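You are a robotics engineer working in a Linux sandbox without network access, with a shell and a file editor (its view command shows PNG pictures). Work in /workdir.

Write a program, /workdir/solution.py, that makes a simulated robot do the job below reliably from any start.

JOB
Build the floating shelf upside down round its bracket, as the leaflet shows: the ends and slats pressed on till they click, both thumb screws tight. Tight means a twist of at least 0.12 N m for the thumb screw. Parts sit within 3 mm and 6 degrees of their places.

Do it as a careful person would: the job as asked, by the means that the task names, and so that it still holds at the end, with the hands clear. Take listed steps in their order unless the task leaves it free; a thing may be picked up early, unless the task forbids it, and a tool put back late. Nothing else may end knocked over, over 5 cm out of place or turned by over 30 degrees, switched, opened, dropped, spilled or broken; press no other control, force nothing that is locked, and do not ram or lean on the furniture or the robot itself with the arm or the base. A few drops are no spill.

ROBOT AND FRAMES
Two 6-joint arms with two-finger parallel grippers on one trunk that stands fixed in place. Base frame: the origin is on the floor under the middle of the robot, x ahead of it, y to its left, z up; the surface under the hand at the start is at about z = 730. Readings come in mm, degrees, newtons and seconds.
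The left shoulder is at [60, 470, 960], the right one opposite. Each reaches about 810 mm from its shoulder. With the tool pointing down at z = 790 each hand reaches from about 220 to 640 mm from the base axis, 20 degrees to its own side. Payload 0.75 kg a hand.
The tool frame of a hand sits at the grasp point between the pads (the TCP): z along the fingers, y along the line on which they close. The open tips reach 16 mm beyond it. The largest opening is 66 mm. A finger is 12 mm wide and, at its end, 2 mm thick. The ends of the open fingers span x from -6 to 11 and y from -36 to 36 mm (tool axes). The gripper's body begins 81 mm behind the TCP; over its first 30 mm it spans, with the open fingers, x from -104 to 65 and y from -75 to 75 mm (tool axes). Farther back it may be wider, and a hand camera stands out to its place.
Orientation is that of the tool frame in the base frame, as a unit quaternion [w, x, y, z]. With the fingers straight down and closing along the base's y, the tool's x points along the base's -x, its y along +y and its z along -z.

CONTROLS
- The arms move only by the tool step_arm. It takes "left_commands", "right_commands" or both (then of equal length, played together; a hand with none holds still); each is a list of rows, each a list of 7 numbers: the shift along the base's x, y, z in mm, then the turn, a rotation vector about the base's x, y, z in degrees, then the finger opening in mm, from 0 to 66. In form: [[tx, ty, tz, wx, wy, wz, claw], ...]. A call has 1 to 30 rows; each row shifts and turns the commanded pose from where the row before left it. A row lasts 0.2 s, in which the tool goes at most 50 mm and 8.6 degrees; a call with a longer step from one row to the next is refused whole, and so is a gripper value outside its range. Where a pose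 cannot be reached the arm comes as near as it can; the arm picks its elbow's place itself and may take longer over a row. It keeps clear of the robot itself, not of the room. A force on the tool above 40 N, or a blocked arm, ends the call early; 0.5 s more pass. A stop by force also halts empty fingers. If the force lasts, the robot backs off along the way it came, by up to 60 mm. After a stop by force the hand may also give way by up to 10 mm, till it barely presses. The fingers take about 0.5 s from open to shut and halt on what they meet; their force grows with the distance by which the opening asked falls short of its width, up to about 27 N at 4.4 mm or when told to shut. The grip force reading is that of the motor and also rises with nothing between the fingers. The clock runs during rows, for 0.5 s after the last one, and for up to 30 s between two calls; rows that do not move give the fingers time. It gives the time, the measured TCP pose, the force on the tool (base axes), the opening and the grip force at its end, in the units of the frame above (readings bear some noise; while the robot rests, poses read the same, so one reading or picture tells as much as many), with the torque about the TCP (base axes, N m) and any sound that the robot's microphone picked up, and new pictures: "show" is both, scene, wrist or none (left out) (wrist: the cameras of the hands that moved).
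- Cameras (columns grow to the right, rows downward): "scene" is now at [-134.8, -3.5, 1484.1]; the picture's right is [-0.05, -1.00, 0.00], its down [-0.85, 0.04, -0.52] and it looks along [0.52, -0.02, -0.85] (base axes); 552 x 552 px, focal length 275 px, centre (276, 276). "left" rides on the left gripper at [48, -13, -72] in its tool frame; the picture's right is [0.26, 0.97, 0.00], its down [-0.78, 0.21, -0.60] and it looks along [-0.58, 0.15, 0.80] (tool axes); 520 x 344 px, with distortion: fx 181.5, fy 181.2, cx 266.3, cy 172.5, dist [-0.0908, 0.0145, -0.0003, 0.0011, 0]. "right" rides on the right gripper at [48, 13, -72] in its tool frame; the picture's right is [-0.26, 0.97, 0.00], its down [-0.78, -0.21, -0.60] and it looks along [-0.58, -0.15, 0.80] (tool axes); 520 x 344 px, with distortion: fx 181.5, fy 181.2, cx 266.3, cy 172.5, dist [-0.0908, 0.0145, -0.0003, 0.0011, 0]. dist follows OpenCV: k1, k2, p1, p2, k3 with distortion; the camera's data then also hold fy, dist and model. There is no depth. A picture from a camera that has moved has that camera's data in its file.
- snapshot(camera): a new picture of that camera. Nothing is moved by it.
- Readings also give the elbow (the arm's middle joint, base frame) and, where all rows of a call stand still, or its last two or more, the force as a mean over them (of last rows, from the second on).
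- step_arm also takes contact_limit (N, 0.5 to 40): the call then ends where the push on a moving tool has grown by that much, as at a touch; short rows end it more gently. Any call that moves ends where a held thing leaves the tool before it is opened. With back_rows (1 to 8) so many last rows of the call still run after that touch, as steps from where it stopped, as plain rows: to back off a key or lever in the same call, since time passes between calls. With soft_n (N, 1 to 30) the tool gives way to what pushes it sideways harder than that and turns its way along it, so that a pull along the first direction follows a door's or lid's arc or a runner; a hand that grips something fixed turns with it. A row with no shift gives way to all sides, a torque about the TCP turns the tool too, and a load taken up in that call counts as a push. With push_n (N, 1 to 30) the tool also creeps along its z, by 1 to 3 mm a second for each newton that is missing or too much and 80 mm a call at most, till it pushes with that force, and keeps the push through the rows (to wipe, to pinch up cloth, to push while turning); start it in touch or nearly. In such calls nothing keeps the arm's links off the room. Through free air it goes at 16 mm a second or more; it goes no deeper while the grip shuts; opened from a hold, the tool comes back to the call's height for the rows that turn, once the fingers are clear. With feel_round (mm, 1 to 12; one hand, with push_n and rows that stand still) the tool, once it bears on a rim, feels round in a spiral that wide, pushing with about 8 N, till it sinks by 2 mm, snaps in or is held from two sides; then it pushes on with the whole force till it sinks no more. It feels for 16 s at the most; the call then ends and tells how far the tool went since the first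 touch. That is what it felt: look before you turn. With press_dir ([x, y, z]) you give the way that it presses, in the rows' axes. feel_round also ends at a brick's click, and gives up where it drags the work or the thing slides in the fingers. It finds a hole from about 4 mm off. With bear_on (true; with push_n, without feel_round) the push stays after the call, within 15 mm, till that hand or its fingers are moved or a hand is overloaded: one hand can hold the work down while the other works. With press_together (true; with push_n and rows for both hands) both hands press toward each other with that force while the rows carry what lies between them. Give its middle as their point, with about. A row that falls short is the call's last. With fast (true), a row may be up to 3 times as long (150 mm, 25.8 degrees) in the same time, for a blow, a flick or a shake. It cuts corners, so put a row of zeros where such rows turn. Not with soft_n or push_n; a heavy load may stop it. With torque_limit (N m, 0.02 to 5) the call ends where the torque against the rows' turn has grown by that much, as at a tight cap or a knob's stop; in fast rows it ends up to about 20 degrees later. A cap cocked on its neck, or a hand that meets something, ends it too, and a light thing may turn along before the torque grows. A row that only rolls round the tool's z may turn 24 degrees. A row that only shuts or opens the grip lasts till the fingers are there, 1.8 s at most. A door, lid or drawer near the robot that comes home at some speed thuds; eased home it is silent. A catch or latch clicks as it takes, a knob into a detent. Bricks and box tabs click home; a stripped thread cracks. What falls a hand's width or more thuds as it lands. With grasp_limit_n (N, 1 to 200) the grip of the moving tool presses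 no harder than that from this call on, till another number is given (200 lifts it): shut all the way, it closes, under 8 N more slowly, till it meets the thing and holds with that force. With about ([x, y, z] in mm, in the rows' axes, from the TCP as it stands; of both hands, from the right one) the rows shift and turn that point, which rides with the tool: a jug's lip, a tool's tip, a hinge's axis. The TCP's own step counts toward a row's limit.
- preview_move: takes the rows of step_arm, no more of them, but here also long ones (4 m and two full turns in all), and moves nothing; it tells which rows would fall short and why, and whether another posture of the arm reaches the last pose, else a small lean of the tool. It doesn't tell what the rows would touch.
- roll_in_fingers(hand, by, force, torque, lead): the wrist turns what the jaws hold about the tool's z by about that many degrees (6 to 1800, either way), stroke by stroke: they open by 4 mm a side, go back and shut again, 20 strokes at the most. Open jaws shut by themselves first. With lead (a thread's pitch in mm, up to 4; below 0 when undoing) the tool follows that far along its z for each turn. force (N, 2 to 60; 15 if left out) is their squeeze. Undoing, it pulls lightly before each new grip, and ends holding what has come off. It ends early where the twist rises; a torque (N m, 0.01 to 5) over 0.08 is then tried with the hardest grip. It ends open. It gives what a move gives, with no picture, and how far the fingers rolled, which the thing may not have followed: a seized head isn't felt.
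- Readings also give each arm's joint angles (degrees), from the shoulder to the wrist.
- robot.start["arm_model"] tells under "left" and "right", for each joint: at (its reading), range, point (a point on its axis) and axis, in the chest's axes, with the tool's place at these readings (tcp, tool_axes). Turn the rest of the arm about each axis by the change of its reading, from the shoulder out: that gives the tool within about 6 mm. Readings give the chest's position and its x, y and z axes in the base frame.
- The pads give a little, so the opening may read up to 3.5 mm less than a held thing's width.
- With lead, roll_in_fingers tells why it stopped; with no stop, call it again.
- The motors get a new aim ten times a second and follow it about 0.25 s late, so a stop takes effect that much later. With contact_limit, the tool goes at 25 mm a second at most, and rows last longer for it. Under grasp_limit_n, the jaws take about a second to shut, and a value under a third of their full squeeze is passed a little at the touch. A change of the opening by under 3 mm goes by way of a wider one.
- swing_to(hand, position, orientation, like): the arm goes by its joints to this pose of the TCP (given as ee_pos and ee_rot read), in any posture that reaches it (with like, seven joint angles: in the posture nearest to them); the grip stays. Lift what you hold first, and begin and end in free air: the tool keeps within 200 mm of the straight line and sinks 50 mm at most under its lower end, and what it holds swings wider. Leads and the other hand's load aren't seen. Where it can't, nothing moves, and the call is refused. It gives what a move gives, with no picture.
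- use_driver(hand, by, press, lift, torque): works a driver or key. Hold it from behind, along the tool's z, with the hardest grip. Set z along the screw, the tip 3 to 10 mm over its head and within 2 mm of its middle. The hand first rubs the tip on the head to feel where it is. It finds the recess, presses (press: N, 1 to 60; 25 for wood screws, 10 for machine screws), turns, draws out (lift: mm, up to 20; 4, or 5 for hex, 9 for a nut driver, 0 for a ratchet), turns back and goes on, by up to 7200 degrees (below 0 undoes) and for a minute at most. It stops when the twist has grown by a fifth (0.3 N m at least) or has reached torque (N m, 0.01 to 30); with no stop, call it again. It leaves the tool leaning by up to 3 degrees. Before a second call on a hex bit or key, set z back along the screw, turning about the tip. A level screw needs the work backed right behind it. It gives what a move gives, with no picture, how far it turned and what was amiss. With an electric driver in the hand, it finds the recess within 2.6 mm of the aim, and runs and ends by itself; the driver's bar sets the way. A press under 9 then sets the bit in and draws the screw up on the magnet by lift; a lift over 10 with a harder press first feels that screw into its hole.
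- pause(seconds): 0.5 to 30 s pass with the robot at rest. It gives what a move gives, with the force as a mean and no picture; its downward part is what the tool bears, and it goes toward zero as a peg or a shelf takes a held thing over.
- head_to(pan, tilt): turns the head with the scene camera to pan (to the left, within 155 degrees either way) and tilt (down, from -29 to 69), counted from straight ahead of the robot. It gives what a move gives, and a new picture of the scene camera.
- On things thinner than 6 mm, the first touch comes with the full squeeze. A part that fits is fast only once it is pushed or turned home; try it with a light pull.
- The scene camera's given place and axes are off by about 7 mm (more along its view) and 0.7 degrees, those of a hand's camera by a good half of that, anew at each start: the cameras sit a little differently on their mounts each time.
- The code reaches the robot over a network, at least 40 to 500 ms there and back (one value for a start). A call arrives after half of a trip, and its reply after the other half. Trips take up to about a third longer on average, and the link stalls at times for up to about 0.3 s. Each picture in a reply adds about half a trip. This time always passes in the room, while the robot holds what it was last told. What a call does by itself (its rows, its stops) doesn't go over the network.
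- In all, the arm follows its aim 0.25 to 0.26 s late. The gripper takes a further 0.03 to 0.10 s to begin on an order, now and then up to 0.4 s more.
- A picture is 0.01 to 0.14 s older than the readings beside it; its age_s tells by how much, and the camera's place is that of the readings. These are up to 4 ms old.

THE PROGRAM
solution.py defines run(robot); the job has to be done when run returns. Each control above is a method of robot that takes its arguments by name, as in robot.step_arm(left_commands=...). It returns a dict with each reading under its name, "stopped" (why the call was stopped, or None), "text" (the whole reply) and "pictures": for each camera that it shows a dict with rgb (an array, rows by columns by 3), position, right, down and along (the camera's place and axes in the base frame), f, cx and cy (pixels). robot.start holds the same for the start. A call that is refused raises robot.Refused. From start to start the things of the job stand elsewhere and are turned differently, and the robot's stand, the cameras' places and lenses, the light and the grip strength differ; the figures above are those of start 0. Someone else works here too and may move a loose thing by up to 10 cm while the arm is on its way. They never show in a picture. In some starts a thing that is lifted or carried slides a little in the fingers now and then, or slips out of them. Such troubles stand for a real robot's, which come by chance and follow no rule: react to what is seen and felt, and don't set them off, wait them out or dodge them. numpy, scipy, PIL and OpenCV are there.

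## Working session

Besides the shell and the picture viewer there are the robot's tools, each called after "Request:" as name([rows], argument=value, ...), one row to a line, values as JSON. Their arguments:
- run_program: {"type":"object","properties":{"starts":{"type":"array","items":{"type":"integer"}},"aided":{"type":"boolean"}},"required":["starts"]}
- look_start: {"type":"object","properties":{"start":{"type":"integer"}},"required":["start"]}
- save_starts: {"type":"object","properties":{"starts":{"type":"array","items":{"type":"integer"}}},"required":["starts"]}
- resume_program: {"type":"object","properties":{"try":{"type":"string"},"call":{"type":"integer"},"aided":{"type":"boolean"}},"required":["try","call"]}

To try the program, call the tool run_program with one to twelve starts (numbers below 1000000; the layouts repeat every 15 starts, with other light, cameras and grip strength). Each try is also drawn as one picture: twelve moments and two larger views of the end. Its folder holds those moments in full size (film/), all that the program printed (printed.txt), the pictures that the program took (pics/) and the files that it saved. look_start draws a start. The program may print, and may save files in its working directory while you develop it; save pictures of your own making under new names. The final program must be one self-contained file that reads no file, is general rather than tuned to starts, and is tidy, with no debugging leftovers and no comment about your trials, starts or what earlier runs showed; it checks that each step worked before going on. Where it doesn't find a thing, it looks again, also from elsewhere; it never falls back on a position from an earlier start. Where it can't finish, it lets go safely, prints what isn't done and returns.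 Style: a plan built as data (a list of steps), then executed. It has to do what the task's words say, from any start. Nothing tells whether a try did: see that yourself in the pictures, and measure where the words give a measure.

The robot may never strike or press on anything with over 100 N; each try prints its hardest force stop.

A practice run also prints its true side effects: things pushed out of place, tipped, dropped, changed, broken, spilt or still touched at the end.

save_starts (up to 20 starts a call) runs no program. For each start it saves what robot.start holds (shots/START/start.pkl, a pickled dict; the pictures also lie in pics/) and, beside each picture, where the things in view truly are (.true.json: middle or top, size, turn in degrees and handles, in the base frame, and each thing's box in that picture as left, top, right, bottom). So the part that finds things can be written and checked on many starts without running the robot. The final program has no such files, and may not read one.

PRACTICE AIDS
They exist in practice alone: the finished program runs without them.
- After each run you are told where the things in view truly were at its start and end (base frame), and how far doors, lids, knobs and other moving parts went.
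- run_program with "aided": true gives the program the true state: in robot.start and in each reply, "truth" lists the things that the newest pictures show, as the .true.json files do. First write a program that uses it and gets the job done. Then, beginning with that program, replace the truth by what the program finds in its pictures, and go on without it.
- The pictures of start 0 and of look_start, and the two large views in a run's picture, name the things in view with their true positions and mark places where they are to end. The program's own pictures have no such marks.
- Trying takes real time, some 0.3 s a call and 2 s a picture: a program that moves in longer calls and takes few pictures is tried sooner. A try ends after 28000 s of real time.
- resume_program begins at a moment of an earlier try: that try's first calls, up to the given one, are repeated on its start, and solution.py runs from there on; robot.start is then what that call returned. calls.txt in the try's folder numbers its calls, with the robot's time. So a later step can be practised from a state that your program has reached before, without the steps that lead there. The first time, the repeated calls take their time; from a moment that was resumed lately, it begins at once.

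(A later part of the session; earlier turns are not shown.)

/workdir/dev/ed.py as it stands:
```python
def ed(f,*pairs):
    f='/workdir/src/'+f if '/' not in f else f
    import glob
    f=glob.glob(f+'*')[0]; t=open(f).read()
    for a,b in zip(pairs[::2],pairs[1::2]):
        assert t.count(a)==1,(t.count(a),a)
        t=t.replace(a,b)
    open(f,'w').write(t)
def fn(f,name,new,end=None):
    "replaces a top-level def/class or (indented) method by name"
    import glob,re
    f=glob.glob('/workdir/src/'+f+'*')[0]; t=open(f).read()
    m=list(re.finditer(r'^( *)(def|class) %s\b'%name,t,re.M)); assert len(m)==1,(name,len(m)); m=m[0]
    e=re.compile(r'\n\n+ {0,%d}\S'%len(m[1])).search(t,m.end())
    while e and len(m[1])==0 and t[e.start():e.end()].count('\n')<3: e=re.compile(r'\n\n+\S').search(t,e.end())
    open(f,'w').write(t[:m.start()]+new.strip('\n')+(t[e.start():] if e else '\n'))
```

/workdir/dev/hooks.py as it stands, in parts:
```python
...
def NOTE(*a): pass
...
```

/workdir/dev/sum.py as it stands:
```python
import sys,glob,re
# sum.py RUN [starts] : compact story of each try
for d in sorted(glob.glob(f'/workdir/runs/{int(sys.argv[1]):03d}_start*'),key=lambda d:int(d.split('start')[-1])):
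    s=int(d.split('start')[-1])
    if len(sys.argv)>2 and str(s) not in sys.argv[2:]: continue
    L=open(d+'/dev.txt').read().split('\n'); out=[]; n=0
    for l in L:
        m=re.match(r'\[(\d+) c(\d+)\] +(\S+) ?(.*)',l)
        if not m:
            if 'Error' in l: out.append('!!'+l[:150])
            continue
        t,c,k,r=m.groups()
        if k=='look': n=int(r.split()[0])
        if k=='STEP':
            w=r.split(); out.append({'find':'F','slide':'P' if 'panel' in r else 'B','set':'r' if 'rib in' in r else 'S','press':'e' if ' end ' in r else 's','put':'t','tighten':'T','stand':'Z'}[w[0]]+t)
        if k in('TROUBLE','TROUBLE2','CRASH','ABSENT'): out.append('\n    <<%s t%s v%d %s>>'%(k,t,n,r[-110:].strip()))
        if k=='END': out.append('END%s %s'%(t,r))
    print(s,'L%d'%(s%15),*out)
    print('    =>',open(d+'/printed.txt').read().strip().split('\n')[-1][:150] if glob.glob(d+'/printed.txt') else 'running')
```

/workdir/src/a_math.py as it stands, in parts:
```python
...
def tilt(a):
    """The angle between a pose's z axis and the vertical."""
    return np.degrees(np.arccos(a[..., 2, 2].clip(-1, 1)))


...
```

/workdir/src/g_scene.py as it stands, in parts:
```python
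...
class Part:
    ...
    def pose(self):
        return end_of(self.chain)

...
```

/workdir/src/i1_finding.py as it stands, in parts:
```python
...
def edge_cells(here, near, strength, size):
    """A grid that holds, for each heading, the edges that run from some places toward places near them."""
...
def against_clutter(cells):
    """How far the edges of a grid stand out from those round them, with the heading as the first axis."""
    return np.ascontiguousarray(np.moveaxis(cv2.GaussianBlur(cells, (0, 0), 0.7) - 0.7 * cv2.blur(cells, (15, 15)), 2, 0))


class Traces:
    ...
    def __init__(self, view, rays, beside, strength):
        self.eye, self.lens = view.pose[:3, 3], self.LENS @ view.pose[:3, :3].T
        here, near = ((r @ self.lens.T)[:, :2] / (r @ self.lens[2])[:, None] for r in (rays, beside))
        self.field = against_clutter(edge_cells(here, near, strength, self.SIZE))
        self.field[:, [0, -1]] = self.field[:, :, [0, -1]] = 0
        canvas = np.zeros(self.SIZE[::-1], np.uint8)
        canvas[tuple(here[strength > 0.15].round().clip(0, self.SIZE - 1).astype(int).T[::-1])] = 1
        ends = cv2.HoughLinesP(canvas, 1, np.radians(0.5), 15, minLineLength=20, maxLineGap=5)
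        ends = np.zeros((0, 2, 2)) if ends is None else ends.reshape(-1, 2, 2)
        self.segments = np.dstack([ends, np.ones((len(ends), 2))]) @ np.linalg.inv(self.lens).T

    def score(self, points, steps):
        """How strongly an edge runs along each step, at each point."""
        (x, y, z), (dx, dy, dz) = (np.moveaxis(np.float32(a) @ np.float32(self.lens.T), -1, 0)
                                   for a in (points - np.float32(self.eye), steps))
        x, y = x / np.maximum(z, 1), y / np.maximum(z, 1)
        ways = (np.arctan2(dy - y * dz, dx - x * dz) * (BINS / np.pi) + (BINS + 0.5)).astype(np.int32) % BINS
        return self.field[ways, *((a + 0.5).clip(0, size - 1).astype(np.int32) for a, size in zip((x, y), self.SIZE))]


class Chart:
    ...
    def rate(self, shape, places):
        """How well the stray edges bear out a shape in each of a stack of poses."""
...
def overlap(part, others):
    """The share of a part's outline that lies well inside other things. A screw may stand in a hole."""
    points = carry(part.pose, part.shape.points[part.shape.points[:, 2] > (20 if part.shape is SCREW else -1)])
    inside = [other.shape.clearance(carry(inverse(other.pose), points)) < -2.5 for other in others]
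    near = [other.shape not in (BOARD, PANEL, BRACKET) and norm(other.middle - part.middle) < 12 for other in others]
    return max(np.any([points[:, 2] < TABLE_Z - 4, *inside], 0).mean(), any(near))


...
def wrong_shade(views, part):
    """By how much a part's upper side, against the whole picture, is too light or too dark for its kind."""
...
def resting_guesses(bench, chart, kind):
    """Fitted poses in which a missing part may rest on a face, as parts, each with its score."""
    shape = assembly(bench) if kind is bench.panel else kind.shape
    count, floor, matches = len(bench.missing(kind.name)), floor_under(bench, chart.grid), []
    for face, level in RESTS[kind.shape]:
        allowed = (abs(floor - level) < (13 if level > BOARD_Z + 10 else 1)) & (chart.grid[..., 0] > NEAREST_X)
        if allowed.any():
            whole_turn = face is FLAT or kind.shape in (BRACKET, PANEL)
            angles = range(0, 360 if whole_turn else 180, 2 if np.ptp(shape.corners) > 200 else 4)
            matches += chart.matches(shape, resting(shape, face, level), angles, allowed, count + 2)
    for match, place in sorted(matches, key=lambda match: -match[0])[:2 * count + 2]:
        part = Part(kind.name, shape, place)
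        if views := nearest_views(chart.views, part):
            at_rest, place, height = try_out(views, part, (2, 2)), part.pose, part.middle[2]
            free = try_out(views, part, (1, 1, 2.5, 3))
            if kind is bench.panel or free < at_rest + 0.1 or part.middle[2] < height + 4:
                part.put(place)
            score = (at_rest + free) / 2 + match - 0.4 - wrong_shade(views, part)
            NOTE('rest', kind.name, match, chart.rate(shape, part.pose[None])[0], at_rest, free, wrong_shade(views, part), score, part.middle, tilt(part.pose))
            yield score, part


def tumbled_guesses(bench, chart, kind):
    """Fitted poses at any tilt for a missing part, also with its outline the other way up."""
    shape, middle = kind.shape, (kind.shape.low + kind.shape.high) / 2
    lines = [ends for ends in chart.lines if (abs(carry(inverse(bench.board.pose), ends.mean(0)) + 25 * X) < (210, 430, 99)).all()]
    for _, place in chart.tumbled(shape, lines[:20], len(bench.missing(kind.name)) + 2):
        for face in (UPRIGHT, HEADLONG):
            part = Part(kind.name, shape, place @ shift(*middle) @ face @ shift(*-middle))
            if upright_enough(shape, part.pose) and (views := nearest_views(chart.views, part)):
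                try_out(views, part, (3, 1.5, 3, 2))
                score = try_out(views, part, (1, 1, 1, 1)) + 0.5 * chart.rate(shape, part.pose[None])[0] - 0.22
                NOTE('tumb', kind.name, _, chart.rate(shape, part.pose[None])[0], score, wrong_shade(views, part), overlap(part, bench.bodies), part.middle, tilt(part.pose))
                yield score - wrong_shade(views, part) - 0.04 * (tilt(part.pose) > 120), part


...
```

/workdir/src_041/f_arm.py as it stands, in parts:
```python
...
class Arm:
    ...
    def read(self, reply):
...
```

Request:
run_program(starts=[46,43,19,37,38,41,45,47,48,50,51,55], aided=true)

```text
start 46: the program ran to its end; ended at 1986 s after 849 calls; force stops 0; side effects: none; picture: runs/043_start46/film.png
truly, at the start (base frame, mm): notched rib middle [415.0, 118.0, 757.0], turned 180.0 degrees; notched rib middle [324.0, 368.0, 757.0], turned -90.0 degrees; notched rib middle [305.0, 402.0, 757.0], turned -91.0 degrees; long spar middle [425.0, 265.0, 755.0], turned 0.0 degrees; wall bracket middle [323.0, 50.0, 754.0], turned -90.0 degrees; shelf end piece middle [318.0, 329.0, 758.0], turned -90.0 degrees; shelf end piece middle [465.0, 395.0, 758.0], turned -88.0 degrees; plain slat middle [425.0, -288.0, 754.0], turned 0.0 degrees; drilled slat middle [425.0, -198.0, 754.0], turned 0.0 degrees; thumb screw middle [414.0, 232.0, 754.0], turned 92.0 degrees; thumb screw middle [513.0, 439.0, 754.0], turned -55.0 degrees; floating shelf parts board middle [425.0, 50.0, 746.0], turned -90.0 degrees; shelf top panel middle [524.0, 50.0, 763.0], turned -90.0 degrees; floating shelf leaflet middle [752.0, 94.0, 863.0], turned -96.0 degrees
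truly, at the end (base frame, mm): long spar middle [440.0, 15.0, 765.0], turned 92.0 degrees; wall bracket middle [436.0, 14.0, 764.0], turned -88.0 degrees; shelf end piece middle [446.0, -148.0, 768.0], turned 92.0 degrees; shelf end piece middle [435.0, 178.0, 768.0], turned -88.0 degrees; plain slat middle [468.0, 16.0, 784.0], turned -88.0 degrees; drilled slat middle [412.0, 14.0, 784.0], turned 92.0 degrees; thumb screw middle [416.0, -96.0, 783.0], turned -81.0 degrees; thumb screw middle [409.0, 124.0, 783.0], turned 58.0 degrees; finial collar middle [520.0, -525.0, 735.0], turned -90.0 degrees; round foot middle [520.0, -445.0, 739.0], turned -90.0 degrees; ball bead middle [520.0, -615.0, 744.0], turned -90.0 degrees; spacer ring middle [520.0, -695.0, 734.0], turned -90.0 degrees; candle cup middle [610.0, -525.0, 747.0], turned -90.0 degrees; tapered stem middle [610.0, -445.0, 741.0], turned -90.0 degrees
Could not find the parts: not found: rib
Could not press the drilled slat till it clicks: the drilled slat did not click
The shelf is built, and both thumb screws are tight.

start 43: the program ran to its end; ended at 2620 s after 1301 calls; force stops 0; side effects: none; picture: runs/043_start43/film.png
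truly, at the start (base frame, mm): notched rib middle [304.0, 120.0, 757.0], turned 9.0 degrees; notched rib middle [322.0, 218.0, 757.0], turned 111.0 degrees; notched rib middle [378.0, 266.0, 757.0], turned -93.0 degrees; long spar middle [460.0, 56.0, 755.0], turned -93.0 degrees; wall bracket middle [373.0, -100.0, 754.0], turned -90.0 degrees; shelf end piece middle [525.0, 287.0, 758.0], turned -95.0 degrees; shelf end piece middle [547.0, 207.0, 758.0], turned 72.0 degrees; plain slat middle [475.0, -438.0, 754.0], turned 0.0 degrees; drilled slat middle [475.0, -348.0, 754.0], turned 0.0 degrees; thumb screw middle [605.0, 148.0, 754.0], turned -9.0 degrees; thumb screw middle [638.0, 299.0, 754.0], turned -89.0 degrees; floating shelf parts board middle [475.0, -100.0, 746.0], turned -90.0 degrees; shelf top panel middle [574.0, -100.0, 763.0], turned -90.0 degrees
truly, at the end (base frame, mm): long spar middle [489.0, 46.0, 765.0], turned -93.0 degrees; wall bracket middle [469.0, 48.0, 762.0], turned -93.0 degrees; shelf end piece middle [480.0, -117.0, 768.0], turned -93.0 degrees; shelf end piece middle [499.0, 208.0, 768.0], turned 87.0 degrees; plain slat middle [518.0, 44.0, 785.0], turned -93.0 degrees; drilled slat middle [453.0, -48.0, 788.0], turned -94.0 degrees; thumb screw middle [606.0, 149.0, 754.0], turned -9.0 degrees; round foot middle [570.0, -595.0, 739.0], turned -90.0 degrees; finial collar middle [570.0, -675.0, 735.0], turned -90.0 degrees; tapered stem middle [660.0, -595.0, 741.0], turned -90.0 degrees
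Could not set the drilled slat on its dowels: the right arm was stopped: stopped in row 9 (right hand): the held thing left the tool; the commanded pose is now the measured one
Could not set the drilled slat on its dowels: the fingers missed the drilled slat
Could not press the drilled slat till it clicks: the drilled slat did not click
Could not set the drilled slat on its dowels: the drilled slat is not seen in its place
Could not press the drilled slat till it clicks: the drilled slat did not click
Could not set the drilled slat on its dowels: the drilled slat is not where it was
Could not press the drilled slat till it clicks: the drilled slat did not click
Could not press the drilled slat till it clicks: the drilled slat did not click
Could not set the drilled slat on its dowels: the fingers missed the drilled slat
Could not set the drilled slat on its dowels: the fingers missed the drilled slat
Could not set the drilled slat on its dowels: the right arm was stopped: stopped in row 2 (right hand): the held thing left the tool; the commanded pose is now the measured one
Could not set the drilled slat on its dowels: the fingers missed the drilled slat
Could not set the drilled slat on its dowels: the drilled slat is not where it was
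Could not set the drilled slat on its dowels: the drilled slat is not seen in its place
Could not find the parts: the panel is not where it was
Could not find the parts: not found: panel
Could not find the parts: not found: panel
Could not find the parts: not found: panel
Could not find the parts: not found: panel
Could not find the parts: not found: panel
Not done: find the parts; set the drilled slat on its dowels; press the drilled slat till it clicks; put the right thumb screw in; tighten the right thumb screw; put the left thumb screw in; tighten the left thumb screw

start 19: the program did not end by itself; ended at 72 s after 59 calls; force stops 0; side effects: none; picture: runs/043_start19/film.png
truly, at the start (base frame, mm): notched rib middle [436.0, 264.0, 757.0], turned 120.0 degrees; notched rib middle [374.0, 318.0, 757.0], turned -90.0 degrees; notched rib middle [378.0, 366.0, 757.0], turned -93.0 degrees; long spar middle [278.0, 230.0, 736.0], turned 89.0 degrees; wall bracket middle [373.0, 0.0, 754.0], turned -90.0 degrees; shelf end piece middle [485.0, 130.0, 758.0], turned 173.0 degrees; shelf end piece middle [515.0, 345.0, 758.0], turned -88.0 degrees; plain slat middle [475.0, -338.0, 754.0], turned 0.0 degrees; drilled slat middle [475.0, -248.0, 754.0], turned 0.0 degrees; thumb screw middle [520.0, 225.0, 754.0], turned -153.0 degrees; floating shelf parts board middle [475.0, 0.0, 746.0], turned -90.0 degrees; shelf top panel middle [574.0, 0.0, 763.0], turned -90.0 degrees
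truly, at the end (base frame, mm): notched rib middle [436.0, 264.0, 757.0], turned 120.0 degrees; notched rib middle [374.0, 318.0, 757.0], turned -90.0 degrees; notched rib middle [378.0, 366.0, 757.0], turned -93.0 degrees; long spar middle [278.0, 230.0, 736.0], turned 89.0 degrees; wall bracket middle [373.0, 0.0, 754.0], turned -90.0 degrees; shelf end piece middle [485.0, 130.0, 758.0], turned 173.0 degrees; shelf end piece middle [515.0, 345.0, 758.0], turned -88.0 degrees; plain slat middle [475.0, -338.0, 754.0], turned 0.0 degrees; drilled slat middle [475.0, -248.0, 754.0], turned 0.0 degrees; thumb screw middle [520.0, 225.0, 754.0], turned -153.0 degrees; thumb screw middle [656.0, 243.0, 745.0], turned 27.0 degrees; round foot middle [570.0, -495.0, 739.0], turned -90.0 degrees; finial collar middle [570.0, -575.0, 735.0], turned -90.0 degrees; ball bead middle [570.0, -665.0, 744.0], turned -90.0 degrees; shelf top panel middle [574.0, 0.0, 763.0], turned -90.0 degrees; floating shelf parts board middle [475.0, 0.0, 746.0], turned -90.0 degrees

start 37: the program ran to its end; ended at 2834 s after 1392 calls; force stops 0; side effects: none; picture: runs/043_start37/film.png
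truly, at the start (base frame, mm): notched rib middle [381.0, 175.0, 757.0], turned 118.0 degrees; notched rib middle [371.0, 240.0, 757.0], turned 89.0 degrees; notched rib middle [404.0, 278.0, 757.0], turned -92.0 degrees; long spar middle [475.0, 115.0, 755.0], turned 0.0 degrees; wall bracket middle [376.0, -70.0, 754.0], turned -93.0 degrees; shelf end piece middle [547.0, 161.0, 758.0], turned 86.0 degrees; shelf end piece middle [515.0, 245.0, 758.0], turned -88.0 degrees; plain slat middle [475.0, -438.0, 754.0], turned 0.0 degrees; drilled slat middle [475.0, -348.0, 754.0], turned 0.0 degrees; thumb screw middle [645.0, 294.0, 754.0], turned 131.0 degrees; floating shelf parts board middle [475.0, -100.0, 746.0], turned -90.0 degrees; shelf top panel middle [574.0, -100.0, 763.0], turned -90.0 degrees
truly, at the end (base frame, mm): long spar middle [477.0, -62.0, 765.0], turned -90.0 degrees; wall bracket middle [472.0, -62.0, 764.0], turned -91.0 degrees; shelf end piece middle [476.0, -225.0, 768.0], turned -90.0 degrees; shelf end piece middle [479.0, 101.0, 768.0], turned -91.0 degrees; plain slat middle [505.0, -62.0, 784.0], turned -90.0 degrees; drilled slat middle [449.0, -62.0, 784.0], turned -90.0 degrees; thumb screw middle [450.0, 48.0, 783.0], turned -142.0 degrees; thumb screw middle [449.0, -172.0, 783.0], turned -76.0 degrees; round foot middle [570.0, -595.0, 739.0], turned -90.0 degrees; finial collar middle [570.0, -675.0, 735.0], turned -90.0 degrees; ball bead middle [570.0, -765.0, 744.0], turned -90.0 degrees
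Could not slide the bracket through the spar: the bracket's arms did not go through the windows
Could not set the plain slat on its dowels: the plain slat is not seen in its place
Could not find the parts: not found: plain slat
Could not set the plain slat on its dowels: the plain slat has shifted in the fingers
Could not set the plain slat on its dowels: the plain slat is not seen in its place
The shelf is built, and both thumb screws are tight.

start 38: the program did not end by itself; ended at 112 s after 59 calls; force stops 0; side effects: none; picture: runs/043_start38/film.png
truly, at the start (base frame, mm): notched rib middle [464.0, 191.0, 757.0], turned -179.0 degrees; notched rib middle [374.0, 168.0, 757.0], turned -90.0 degrees; notched rib middle [348.0, 247.0, 757.0], turned -103.0 degrees; long spar middle [475.0, 65.0, 755.0], turned 0.0 degrees; wall bracket middle [373.0, -150.0, 754.0], turned -90.0 degrees; shelf end piece middle [494.0, 110.0, 758.0], turned -92.0 degrees; shelf end piece middle [530.0, 214.0, 758.0], turned -35.0 degrees; plain slat middle [475.0, -488.0, 754.0], turned 0.0 degrees; drilled slat middle [475.0, -398.0, 754.0], turned 0.0 degrees; thumb screw middle [451.0, -75.0, 754.0], turned 1.0 degrees; thumb screw middle [639.0, 179.0, 758.0], turned -93.0 degrees; floating shelf parts board middle [475.0, -150.0, 746.0], turned -90.0 degrees; shelf top panel middle [574.0, -150.0, 763.0], turned -90.0 degrees
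truly, at the end (base frame, mm): notched rib middle [464.0, 191.0, 757.0], turned -179.0 degrees; notched rib middle [374.0, 168.0, 757.0], turned -90.0 degrees; notched rib middle [348.0, 247.0, 757.0], turned -103.0 degrees; long spar middle [475.0, 65.0, 755.0], turned 0.0 degrees; wall bracket middle [373.0, -150.0, 754.0], turned -90.0 degrees; shelf end piece middle [494.0, 110.0, 758.0], turned -92.0 degrees; shelf end piece middle [530.0, 214.0, 758.0], turned -35.0 degrees; plain slat middle [475.0, -488.0, 754.0], turned 0.0 degrees; drilled slat middle [475.0, -398.0, 754.0], turned 0.0 degrees; thumb screw middle [451.0, -75.0, 754.0], turned 1.0 degrees; thumb screw middle [639.0, 179.0, 758.0], turned -93.0 degrees; shelf top panel middle [574.0, -150.0, 763.0], turned -90.0 degrees; floating shelf parts board middle [475.0, -150.0, 746.0], turned -90.0 degrees; round foot middle [570.0, -645.0, 739.0], turned -90.0 degrees; finial collar middle [570.0, -725.0, 735.0], turned -90.0 degrees

start 41: the program ran to its end; ended at 1888 s after 835 calls; force stops 0; side effects: none; picture: runs/043_start41/film.png
truly, at the start (base frame, mm): notched rib middle [320.0, 170.0, 757.0], turned -87.0 degrees; notched rib middle [324.0, 218.0, 757.0], turned -90.0 degrees; notched rib middle [482.0, 293.0, 757.0], turned -77.0 degrees; long spar middle [425.0, 115.0, 755.0], turned 0.0 degrees; wall bracket middle [323.0, -100.0, 754.0], turned -90.0 degrees; shelf end piece middle [465.0, 185.0, 758.0], turned -92.0 degrees; shelf end piece middle [465.0, 245.0, 758.0], turned -88.0 degrees; plain slat middle [425.0, -438.0, 754.0], turned 0.0 degrees; drilled slat middle [425.0, -348.0, 754.0], turned 0.0 degrees; thumb screw middle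 [649.0, 252.0, 745.0], turned -99.0 degrees; thumb screw middle [569.0, 195.0, 758.0], turned -90.0 degrees; floating shelf parts board middle [425.0, -100.0, 746.0], turned -90.0 degrees; shelf top panel middle [524.0, -100.0, 763.0], turned -90.0 degrees; floating shelf leaflet middle [748.0, -140.0, 863.0], turned -94.0 degrees
truly, at the end (base frame, mm): long spar middle [429.0, -65.0, 765.0], turned -91.0 degrees; wall bracket middle [425.0, -65.0, 764.0], turned -91.0 degrees; shelf end piece middle [427.0, -228.0, 768.0], turned 89.0 degrees; shelf end piece middle [432.0, 98.0, 768.0], turned -91.0 degrees; plain slat middle [457.0, -66.0, 784.0], turned -91.0 degrees; drilled slat middle [401.0, -65.0, 784.0], turned -91.0 degrees; thumb screw middle [400.0, -175.0, 783.0], turned 148.0 degrees; thumb screw middle [403.0, 45.0, 783.0], turned 17.0 degrees; round foot middle [520.0, -595.0, 739.0], turned -90.0 degrees; finial collar middle [520.0, -675.0, 735.0], turned -90.0 degrees; tapered stem middle [610.0, -595.0, 741.0], turned -90.0 degrees; candle cup middle [610.0, -675.0, 747.0], turned -90.0 degrees
Could not put the right thumb screw in: the thumb screw is not where it was
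The shelf is built, and both thumb screws are tight.

start 45: the program did not end by itself; ended at 82 s after 59 calls; force stops 0; side effects: none; picture: runs/043_start45/film.png
truly, at the start (base frame, mm): notched rib middle [412.0, 195.0, 757.0], turned -92.0 degrees; notched rib middle [304.0, 247.0, 757.0], turned -4.0 degrees; notched rib middle [352.0, 295.0, 757.0], turned -175.0 degrees; long spar middle [425.0, 165.0, 755.0], turned 0.0 degrees; wall bracket middle [323.0, -50.0, 754.0], turned -90.0 degrees; shelf end piece middle [459.0, 255.0, 758.0], turned 96.0 degrees; shelf end piece middle [465.0, 295.0, 758.0], turned -88.0 degrees; plain slat middle [425.0, -388.0, 754.0], turned 0.0 degrees; drilled slat middle [425.0, -298.0, 754.0], turned 0.0 degrees; thumb screw middle [436.0, 348.0, 754.0], turned -176.0 degrees; thumb screw middle [418.0, -34.0, 754.0], turned -84.0 degrees; floating shelf parts board middle [425.0, -50.0, 746.0], turned -90.0 degrees; shelf top panel middle [524.0, -50.0, 763.0], turned -90.0 degrees
truly, at the end (base frame, mm): notched rib middle [412.0, 195.0, 757.0], turned -92.0 degrees; notched rib middle [304.0, 247.0, 757.0], turned -4.0 degrees; notched rib middle [352.0, 295.0, 757.0], turned -175.0 degrees; long spar middle [425.0, 165.0, 755.0], turned 0.0 degrees; wall bracket middle [323.0, -50.0, 754.0], turned -90.0 degrees; shelf end piece middle [459.0, 255.0, 758.0], turned 96.0 degrees; shelf end piece middle [465.0, 295.0, 758.0], turned -88.0 degrees; plain slat middle [425.0, -388.0, 754.0], turned 0.0 degrees; drilled slat middle [425.0, -298.0, 754.0], turned 0.0 degrees; thumb screw middle [436.0, 348.0, 754.0], turned -176.0 degrees; round foot middle [520.0, -545.0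, 739.0], turned -90.0 degrees; finial collar middle [520.0, -625.0, 735.0], turned -90.0 degrees; shelf top panel middle [524.0, -50.0, 763.0], turned -90.0 degrees; ball bead middle [520.0, -715.0, 744.0], turned -90.0 degrees; floating shelf parts board middle [425.0, -50.0, 746.0], turned -90.0 degrees; tapered stem middle [610.0, -545.0, 741.0], turned -90.0 degrees

start 47: the program ran to its end; ended at 2490 s after 1212 calls; force stops 0; side effects: none; picture: runs/043_start47/film.png
truly, at the start (base frame, mm): notched rib middle [370.0, 270.0, 757.0], turned -87.0 degrees; notched rib middle [374.0, 318.0, 757.0], turned -90.0 degrees; notched rib middle [378.0, 366.0, 757.0], turned -93.0 degrees; long spar middle [443.0, 221.0, 755.0], turned -178.0 degrees; wall bracket middle [373.0, 0.0, 754.0], turned -90.0 degrees; shelf end piece middle [515.0, 285.0, 758.0], turned -92.0 degrees; shelf end piece middle [555.0, 358.0, 758.0], turned 32.0 degrees; plain slat middle [475.0, -338.0, 754.0], turned 0.0 degrees; drilled slat middle [475.0, -248.0, 754.0], turned 0.0 degrees; thumb screw middle [484.0, 104.0, 754.0], turned -85.0 degrees; thumb screw middle [619.0, 295.0, 758.0], turned -90.0 degrees; floating shelf parts board middle [475.0, 0.0, 746.0], turned -90.0 degrees; shelf top panel middle [574.0, 0.0, 763.0], turned -90.0 degrees
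truly, at the end (base frame, mm): long spar middle [491.0, -20.0, 765.0], turned -90.0 degrees; wall bracket middle [487.0, -20.0, 764.0], turned -90.0 degrees; shelf end piece middle [490.0, -183.0, 768.0], turned 90.0 degrees; shelf end piece middle [493.0, 143.0, 768.0], turned 89.0 degrees; plain slat middle [519.0, -20.0, 784.0], turned -91.0 degrees; drilled slat middle [463.0, -19.0, 784.0], turned -91.0 degrees; thumb screw middle [462.0, -129.0, 783.0], turned -142.0 degrees; thumb screw middle [465.0, 91.0, 783.0], turned 133.0 degrees; round foot middle [570.0, -495.0, 739.0], turned -90.0 degrees; finial collar middle [570.0, -575.0, 735.0], turned -90.0 degrees; ball bead middle [570.0, -665.0, 744.0], turned -90.0 degrees; tapered stem middle [660.0, -495.0, 741.0], turned -90.0 degrees; spacer ring middle [570.0, -745.0, 734.0], turned -90.0 degrees; candle cup middle [660.0, -575.0, 747.0], turned -90.0 degrees
Could not slide the bracket through the spar: the bracket's arms did not go through the windows
Could not put the right thumb screw in: the fingers missed the thumb screw
Could not put the right thumb screw in: the fingers missed the thumb screw
Could not put the right thumb screw in: the fingers missed the thumb screw
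Could not put the left thumb screw in: the fingers missed the thumb screw
The shelf is built, and both thumb screws are tight.

start 48: the program ran to its end; ended at 1606 s after 804 calls; force stops 0; side effects: none; picture: runs/043_start48/film.png
truly, at the start (base frame, mm): notched rib middle [370.0, 270.0, 757.0], turned -87.0 degrees; notched rib middle [466.0, 103.0, 757.0], turned 16.0 degrees; notched rib middle [409.0, 355.0, 757.0], turned 148.0 degrees; long spar middle [451.0, 219.0, 755.0], turned 180.0 degrees; wall bracket middle [373.0, 0.0, 754.0], turned -90.0 degrees; shelf end piece middle [515.0, 285.0, 758.0], turned -92.0 degrees; shelf end piece middle [555.0, 369.0, 758.0], turned 36.0 degrees; plain slat middle [475.0, -338.0, 754.0], turned 0.0 degrees; drilled slat middle [475.0, -248.0, 754.0], turned 0.0 degrees; thumb screw middle [450.0, 179.0, 754.0], turned 173.0 degrees; thumb screw middle [659.0, 238.0, 743.0], turned 8.0 degrees; floating shelf parts board middle [475.0, 0.0, 746.0], turned -90.0 degrees; shelf top panel middle [574.0, 0.0, 763.0], turned -90.0 degrees
truly, at the end (base frame, mm): long spar middle [478.0, -27.0, 765.0], turned -87.0 degrees; wall bracket middle [475.0, -28.0, 764.0], turned -87.0 degrees; shelf end piece middle [487.0, -190.0, 768.0], turned 93.0 degrees; plain slat middle [507.0, -26.0, 784.0], turned -87.0 degrees; drilled slat middle [451.0, -28.0, 784.0], turned -87.0 degrees; thumb screw middle [456.0, -138.0, 783.0], turned 127.0 degrees; thumb screw middle [445.0, 81.0, 783.0], turned -120.0 degrees; round foot middle [570.0, -495.0, 739.0], turned -90.0 degrees; finial collar middle [570.0, -575.0, 735.0], turned -90.0 degrees; ball bead middle [570.0, -665.0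, 744.0], turned -90.0 degrees; spacer ring middle [570.0, -745.0, 734.0], turned -90.0 degrees; tapered stem middle [660.0, -495.0, 741.0], turned -90.0 degrees; candle cup middle [660.0, -575.0, 747.0], turned -90.0 degrees
Could not put the right thumb screw in: the fingers missed the thumb screw
The shelf is built, and both thumb screws are tight.

start 50: the program ran to its end; ended at 1614 s after 806 calls; force stops 0; side effects: none; picture: runs/043_start50/film.png
truly, at the start (base frame, mm): notched rib middle [474.0, 41.0, 757.0], turned -162.0 degrees; notched rib middle [280.0, 69.0, 736.0], turned -119.0 degrees; notched rib middle [391.0, 353.0, 757.0], turned 86.0 degrees; long spar middle [475.0, 215.0, 755.0], turned 0.0 degrees; wall bracket middle [373.0, 0.0, 754.0], turned -90.0 degrees; shelf end piece middle [515.0, 285.0, 758.0], turned -92.0 degrees; shelf end piece middle [515.0, 345.0, 758.0], turned -88.0 degrees; plain slat middle [475.0, -338.0, 754.0], turned 0.0 degrees; drilled slat middle [475.0, -248.0, 754.0], turned 0.0 degrees; thumb screw middle [465.0, 405.0, 743.0], turned -159.0 degrees; thumb screw middle [656.0, 198.0, 745.0], turned 4.0 degrees; floating shelf parts board middle [475.0, 0.0, 746.0], turned -90.0 degrees; shelf top panel middle [574.0, 0.0, 763.0], turned -90.0 degrees
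truly, at the end (base frame, mm): long spar middle [482.0, -23.0, 765.0], turned -92.0 degrees; wall bracket middle [478.0, -22.0, 764.0], turned -92.0 degrees; shelf end piece middle [478.0, -186.0, 768.0], turned 89.0 degrees; plain slat middle [510.0, -24.0, 784.0], turned -92.0 degrees; drilled slat middle [454.0, -22.0, 784.0], turned -92.0 degrees; thumb screw middle [451.0, -132.0, 783.0], turned -17.0 degrees; thumb screw middle [457.0, 87.0, 783.0], turned 127.0 degrees; round foot middle [570.0, -495.0, 739.0], turned -90.0 degrees; finial collar middle [570.0, -575.0, 735.0], turned -90.0 degrees; ball bead middle [570.0, -665.0, 744.0], turned -90.0 degrees; spacer ring middle [570.0, -745.0, 734.0], turned -90.0 degrees
Could not set the right end on its dowels: the left arm was stopped: stopped in row 9 (left hand): the held thing left the tool; the commanded pose is now the measured one
The shelf is built, and both thumb screws are tight.

start 51: the program did not end by itself; ended at 87 s after 59 calls; force stops 0; side effects: none; picture: runs/043_start51/film.png
truly, at the start (base frame, mm): notched rib middle [370.0, 170.0, 757.0], turned -87.0 degrees; notched rib middle [305.0, 268.0, 757.0], turned -7.0 degrees; notched rib middle [378.0, 266.0, 757.0], turned -93.0 degrees; long spar middle [475.0, 115.0, 755.0], turned 0.0 degrees; wall bracket middle [373.0, -100.0, 754.0], turned -90.0 degrees; shelf end piece middle [567.0, 298.0, 758.0], turned -89.0 degrees; shelf end piece middle [494.0, 187.0, 758.0], turned 80.0 degrees; plain slat middle [475.0, -438.0, 754.0], turned 0.0 degrees; drilled slat middle [475.0, -348.0, 754.0], turned 0.0 degrees; thumb screw middle [479.0, 294.0, 754.0], turned -11.0 degrees; thumb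 screw middle [545.0, 241.0, 754.0], turned 87.0 degrees; floating shelf parts board middle [475.0, -100.0, 746.0], turned -90.0 degrees; shelf top panel middle [574.0, -100.0, 763.0], turned -90.0 degrees
truly, at the end (base frame, mm): notched rib middle [370.0, 170.0, 757.0], turned -87.0 degrees; notched rib middle [305.0, 268.0, 757.0], turned -7.0 degrees; notched rib middle [378.0, 266.0, 757.0], turned -93.0 degrees; long spar middle [475.0, 115.0, 755.0], turned 0.0 degrees; wall bracket middle [373.0, -100.0, 754.0], turned -90.0 degrees; shelf end piece middle [567.0, 298.0, 758.0], turned -89.0 degrees; shelf end piece middle [494.0, 187.0, 758.0], turned 80.0 degrees; plain slat middle [475.0, -438.0, 754.0], turned 0.0 degrees; drilled slat middle [475.0, -348.0, 754.0], turned 0.0 degrees; thumb screw middle [545.0, 241.0, 754.0], turned 87.0 degrees; round foot middle [570.0, -595.0, 739.0], turned -90.0 degrees; shelf top panel middle [574.0, -100.0, 763.0], turned -90.0 degrees; floating shelf parts board middle [475.0, -100.0, 746.0], turned -90.0 degrees; finial collar middle [570.0, -675.0, 735.0], turned -90.0 degrees

start 55: the program ran to its end; ended at 1849 s after 886 calls; force stops 0; side effects: none; picture: runs/043_start55/film.png
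truly, at the start (base frame, mm): notched rib middle [370.0, 270.0, 757.0], turned -87.0 degrees; notched rib middle [349.0, 185.0, 757.0], turned 91.0 degrees; notched rib middle [378.0, 366.0, 757.0], turned -93.0 degrees; long spar middle [475.0, 215.0, 755.0], turned 0.0 degrees; wall bracket middle [441.0, -4.0, 751.0], turned -90.0 degrees; shelf end piece middle [490.0, 253.0, 758.0], turned -102.0 degrees; shelf end piece middle [515.0, 345.0, 758.0], turned -88.0 degrees; plain slat middle [475.0, -338.0, 754.0], turned 0.0 degrees; drilled slat middle [475.0, -248.0, 754.0], turned 0.0 degrees; thumb screw middle [696.0, 369.0, 745.0], turned 42.0 degrees; thumb screw middle [329.0, 146.0, 754.0], turned -98.0 degrees; floating shelf parts board middle [475.0, 0.0, 746.0], turned -90.0 degrees; shelf top panel middle [574.0, 0.0, 763.0], turned -90.0 degrees
truly, at the end (base frame, mm): wall bracket middle [490.0, -16.0, 764.0], turned -95.0 degrees; shelf end piece middle [481.0, -179.0, 768.0], turned 85.0 degrees; shelf end piece middle [508.0, 146.0, 768.0], turned -95.0 degrees; plain slat middle [522.0, -19.0, 784.0], turned -95.0 degrees; drilled slat middle [467.0, -14.0, 784.0], turned -95.0 degrees; thumb screw middle [458.0, -124.0, 783.0], turned 64.0 degrees; thumb screw middle [475.0, 95.0, 783.0], turned -49.0 degrees; round foot middle [570.0, -495.0, 739.0], turned -90.0 degrees; finial collar middle [570.0, -575.0, 735.0], turned -90.0 degrees; ball bead middle [570.0, -665.0, 744.0], turned -90.0 degrees
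Could not set the spar across the ribs: the left arm was stopped: stopped in row 9 (left hand): the held thing left the tool; the commanded pose is now the measured one
The shelf is built, and both thumb screws are tight.
```

```bash
cd /workdir; for s in 19 38 45 51; do ls runs/043_start$s | head -20 | tr '\n' ' '; echo; tail -3 runs/043_start$s/printed.txt; tail -2 runs/043_start$s/dev.txt | cut -c1-150; done; dmesg 2>/dev/null | tail -5; cat /sys/fs/cgroup/memory.events /sys/fs/cgroup/memory.peak /sys/fs/cgroup/memory.max 2>/dev/null; free -m; cat dev/det2.py
```

```text
calls.txt dev.txt film film.png pics printed.txt solution.py v001.jpg v001.pkl v002.jpg v002.pkl v003.jpg v003.pkl v004.jpg v004.pkl v005.jpg v005.pkl v006.jpg v006.pkl v007.jpg 
[72 c58]  look 19 l 0.4s [-0.6 -0. 0.3 0.1 -0.1 -0.1] P0.80/163 B0.67/76 
[72 c58] block [-0.68 -3.17 0. 0. 0. -0.43] (np.float64(0.7381945858479166), 382)
calls.txt dev.txt film film.png pics printed.txt solution.py v001.jpg v001.pkl v002.jpg v002.pkl v003.jpg v003.pkl v004.jpg v004.pkl v005.jpg v005.pkl v006.jpg v006.pkl v007.jpg 
[111 c58] found drilled slat 0.64 [481.85 -402.51 754.] 0.00
[111 c58] found plain slat 0.55 [482.46 -496.75 754.] 0.00
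calls.txt dev.txt film film.png pics printed.txt solution.py v001.jpg v001.pkl v002.jpg v002.pkl v003.jpg v003.pkl v004.jpg v004.pkl v005.jpg v005.pkl v006.jpg v006.pkl v007.jpg 
[81 c58]  look 19 l 0.4s [-0.2 0.4 -0.6 0.1 -0. 0.] P0.86/173 B0.51/74 
[81 c58] block [0.07 8.09 0. 0. 0. -0.34] (np.float64(0.6638072971463739), 391)
calls.txt dev.txt film film.png pics printed.txt solution.py v001.jpg v001.pkl v002.jpg v002.pkl v003.jpg v003.pkl v004.jpg v004.pkl v005.jpg v005.pkl v006.jpg v006.pkl v007.jpg 
[86 c58]  look 19 l 0.2s [0. 0. 0.5 -0.1 0. -0.1] P0.82/168 B0.33/53 
[86 c58] block [-9.41 6.17 0. 0. 0. 1.07] (np.float64(0.5449425186461896), 415)
               total        used        free      shared  buff/cache   available
Mem:            3991         514        2731          13        1035        3476
Swap:              0           0           0
exec(open('/workdir/dev/lib.py').read())
# det2.py RUN START first last [-v]: replays find_parts on these views, parts known as in the last one
a=[int(x) for x in sys.argv[1:] if x[0]!='-']; run=f'runs/{a[0]:03d}_start{a[1]}'
views=[load_view(f'{run}/v{n:03d}.pkl') for n in range(a[2],a[3]+1)]; last=views[-1]
bench=bare_bench(last.d['board'],last.parts[0].pose)
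for p in last.parts[1:]: bench.missing(p.name)[0].put(p.pose)
bx,by=bench.board.pose[:2,3]; t=time.process_time()
d=find_parts(bench,views,(bx-250,bx+260,by-440,by+470)); print(time.process_time()-t,[(n,p.round()) for n,p in d if bench.missing(n)])
```

```bash
cd /workdir; export OMP_NUM_THREADS=1 OPENBLAS_NUM_THREADS=1; cat > /tmp/e2.py <<'E'
exec(open('/workdir/dev/ed.py').read())
ed('i1','self.field = against_clutter(edge_cells(here, near, strength, self.SIZE))','self.field = np.int8((100 * against_clutter(edge_cells(here, near, strength, self.SIZE))).round())',
'''        return self.field[ways, *((a + 0.5).clip(0, size - 1).astype(np.int32) for a, size in zip((x, y), self.SIZE))]''',
'''        x, y = ((a + 0.5).clip(0, size - 1).astype(np.int32) for a, size in zip((x, y), self.SIZE))
        return self.field[ways, x, y] * np.float32(0.01)''',
'''            NOTE('rest', kind.name, match, chart.rate(shape, part.pose[None])[0], at_rest, free, wrong_shade(views, part), score, part.middle, tilt(part.pose))
''','''            NOTE('rest', kind.name, match, at_rest, free, score, part.middle, tilt(part.pose))
''',"NOTE('tumb', kind.name, _, chart.rate(shape, part.pose[None])[0], score, wrong_shade(views, part), overlap(part, bench.bodies), part.middle, tilt(part.pose))","NOTE('tumb', kind.name, _, score, part.middle, tilt(part.pose))")
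E
python /tmp/e2.py; python dev/mem.py 43 19 7 19 | tail -1;  python dev/mem.py 43 19 7 19 -s | tail -1; python dev/sum.py 43 | cut -c1-250 | head -40
```

```text
16.34299931 (212, 325)
65.411037382 (289, 375)
19 L4 F0 F38
    => 
37 L7 F0 F46 P239 r341 r471 r599 S667 S746 S884 B947 
    <<TROUBLE t1423 v173 slide the bracket through the spar the bracket's arms did not go through the windows>> P1461 B1496 S1597 
    <<TROUBLE t1662 v208 set the plain slat on its dowels the plain slat is not seen in its place>> F1675 
    <<TROUBLE t1752 v225 find the parts not found: plain slat>> F1778 S1798 
    <<TROUBLE t1848 v233 set the plain slat on its dowels the plain slat has shifted in the fingers>> S1880 
    <<TROUBLE t1941 v249 set the plain slat on its dowels the plain slat is not seen in its place>> F1954 P1972 S2080 s2143 S2174 s2244 t2273 T2409 t2565 T2647 END2834 cpu 303.04
    => The shelf is built, and both thumb screws are tight.
38 L8 F0 F62
    => 
41 L11 F0 F51 P206 r252 r394 r462 S525 S602 
    <<ABSENT t785 v107 thumb screw>> F785 S842 B903 S1023 s1084 S1118 s1184 t1213 
    <<TROUBLE t1260 v172 put the right thumb screw in the thumb screw is not where it was>> F1278 t1337 T1481 t1655 T1720 END1888 cpu 249.31
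    => The shelf is built, and both thumb screws are tight.
43 L13 F0 F42 P118 r190 r326 r387 S443 S516 S693 B754 S857 s915 S944 
    <<TROUBLE t973 v149 pped: stopped in row 9 (right hand): the held thing left the tool; the commanded pose is now the measured one>> F982 S1002 
    <<TROUBLE t1052 v156 set the drilled slat on its dowels the fingers missed the drilled slat>> S1067 s1146 
    <<TROUBLE t1204 v175 press the drilled slat till it clicks the drilled slat did not click>> S1219 
    <<TROUBLE t1300 v186 set the drilled slat on its dowels the drilled slat is not seen in its place>> F1311 S1330 s1393 
    <<TROUBLE t1453 v205 press the drilled slat till it clicks the drilled slat did not click>> S1467 
    <<TROUBLE t1488 v206 set the drilled slat on its dowels the drilled slat is not where it was>> F1498 S1513 s1581 
    <<TROUBLE t1642 v226 press the drilled slat till it clicks the drilled slat did not click>> S1658 s1729 
    <<TROUBLE t1787 v243 press the drilled slat till it clicks the drilled slat did not click>> S1802 
    <<TROUBLE t1855 v247 set the drilled slat on its dowels the fingers missed the drilled slat>> S1864 
    <<TROUBLE t1909 v252 set the drilled slat on its dowels the fingers missed the drilled slat>> S1918 
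    <<TROUBLE t1953 v257 pped: stopped in row 2 (right hand): the held thing left the tool; the commanded pose is now the measured one>> S1968 
    <<TROUBLE t1996 v263 set the drilled slat on its dowels the fingers missed the drilled slat>> S2005 
    <<TROUBLE t2016 v267 set the drilled slat on its dowels the drilled slat is not where it was>> F2027 S2044 
    <<TROUBLE t2130 v282 set the drilled slat on its dowels the drilled slat is not seen in its place>> F2142 
    <<TROUBLE t2145 v283 find the parts the panel is not where it was>> F2155 
    <<TROUBLE t2242 v302 find the parts not found: panel>> F2255 
    <<TROUBLE t2332 v321 find the parts not found: panel>> F2346 
    <<TROUBLE t2424 v340 find the parts not found: panel>> F2437 
    <<TROUBLE t2515 v359 find the parts not found: panel>> F2529 
    <<TROUBLE t2606 v378 find the parts not found: panel>> END2620 cpu 412.59
    => Not done: find the parts; set the drilled slat on its dowels; press the drilled slat till it clicks; put the right thumb screw in; tighten the right t
45 L0 F0 F44
    => 
46 L1 F0 F54 
```

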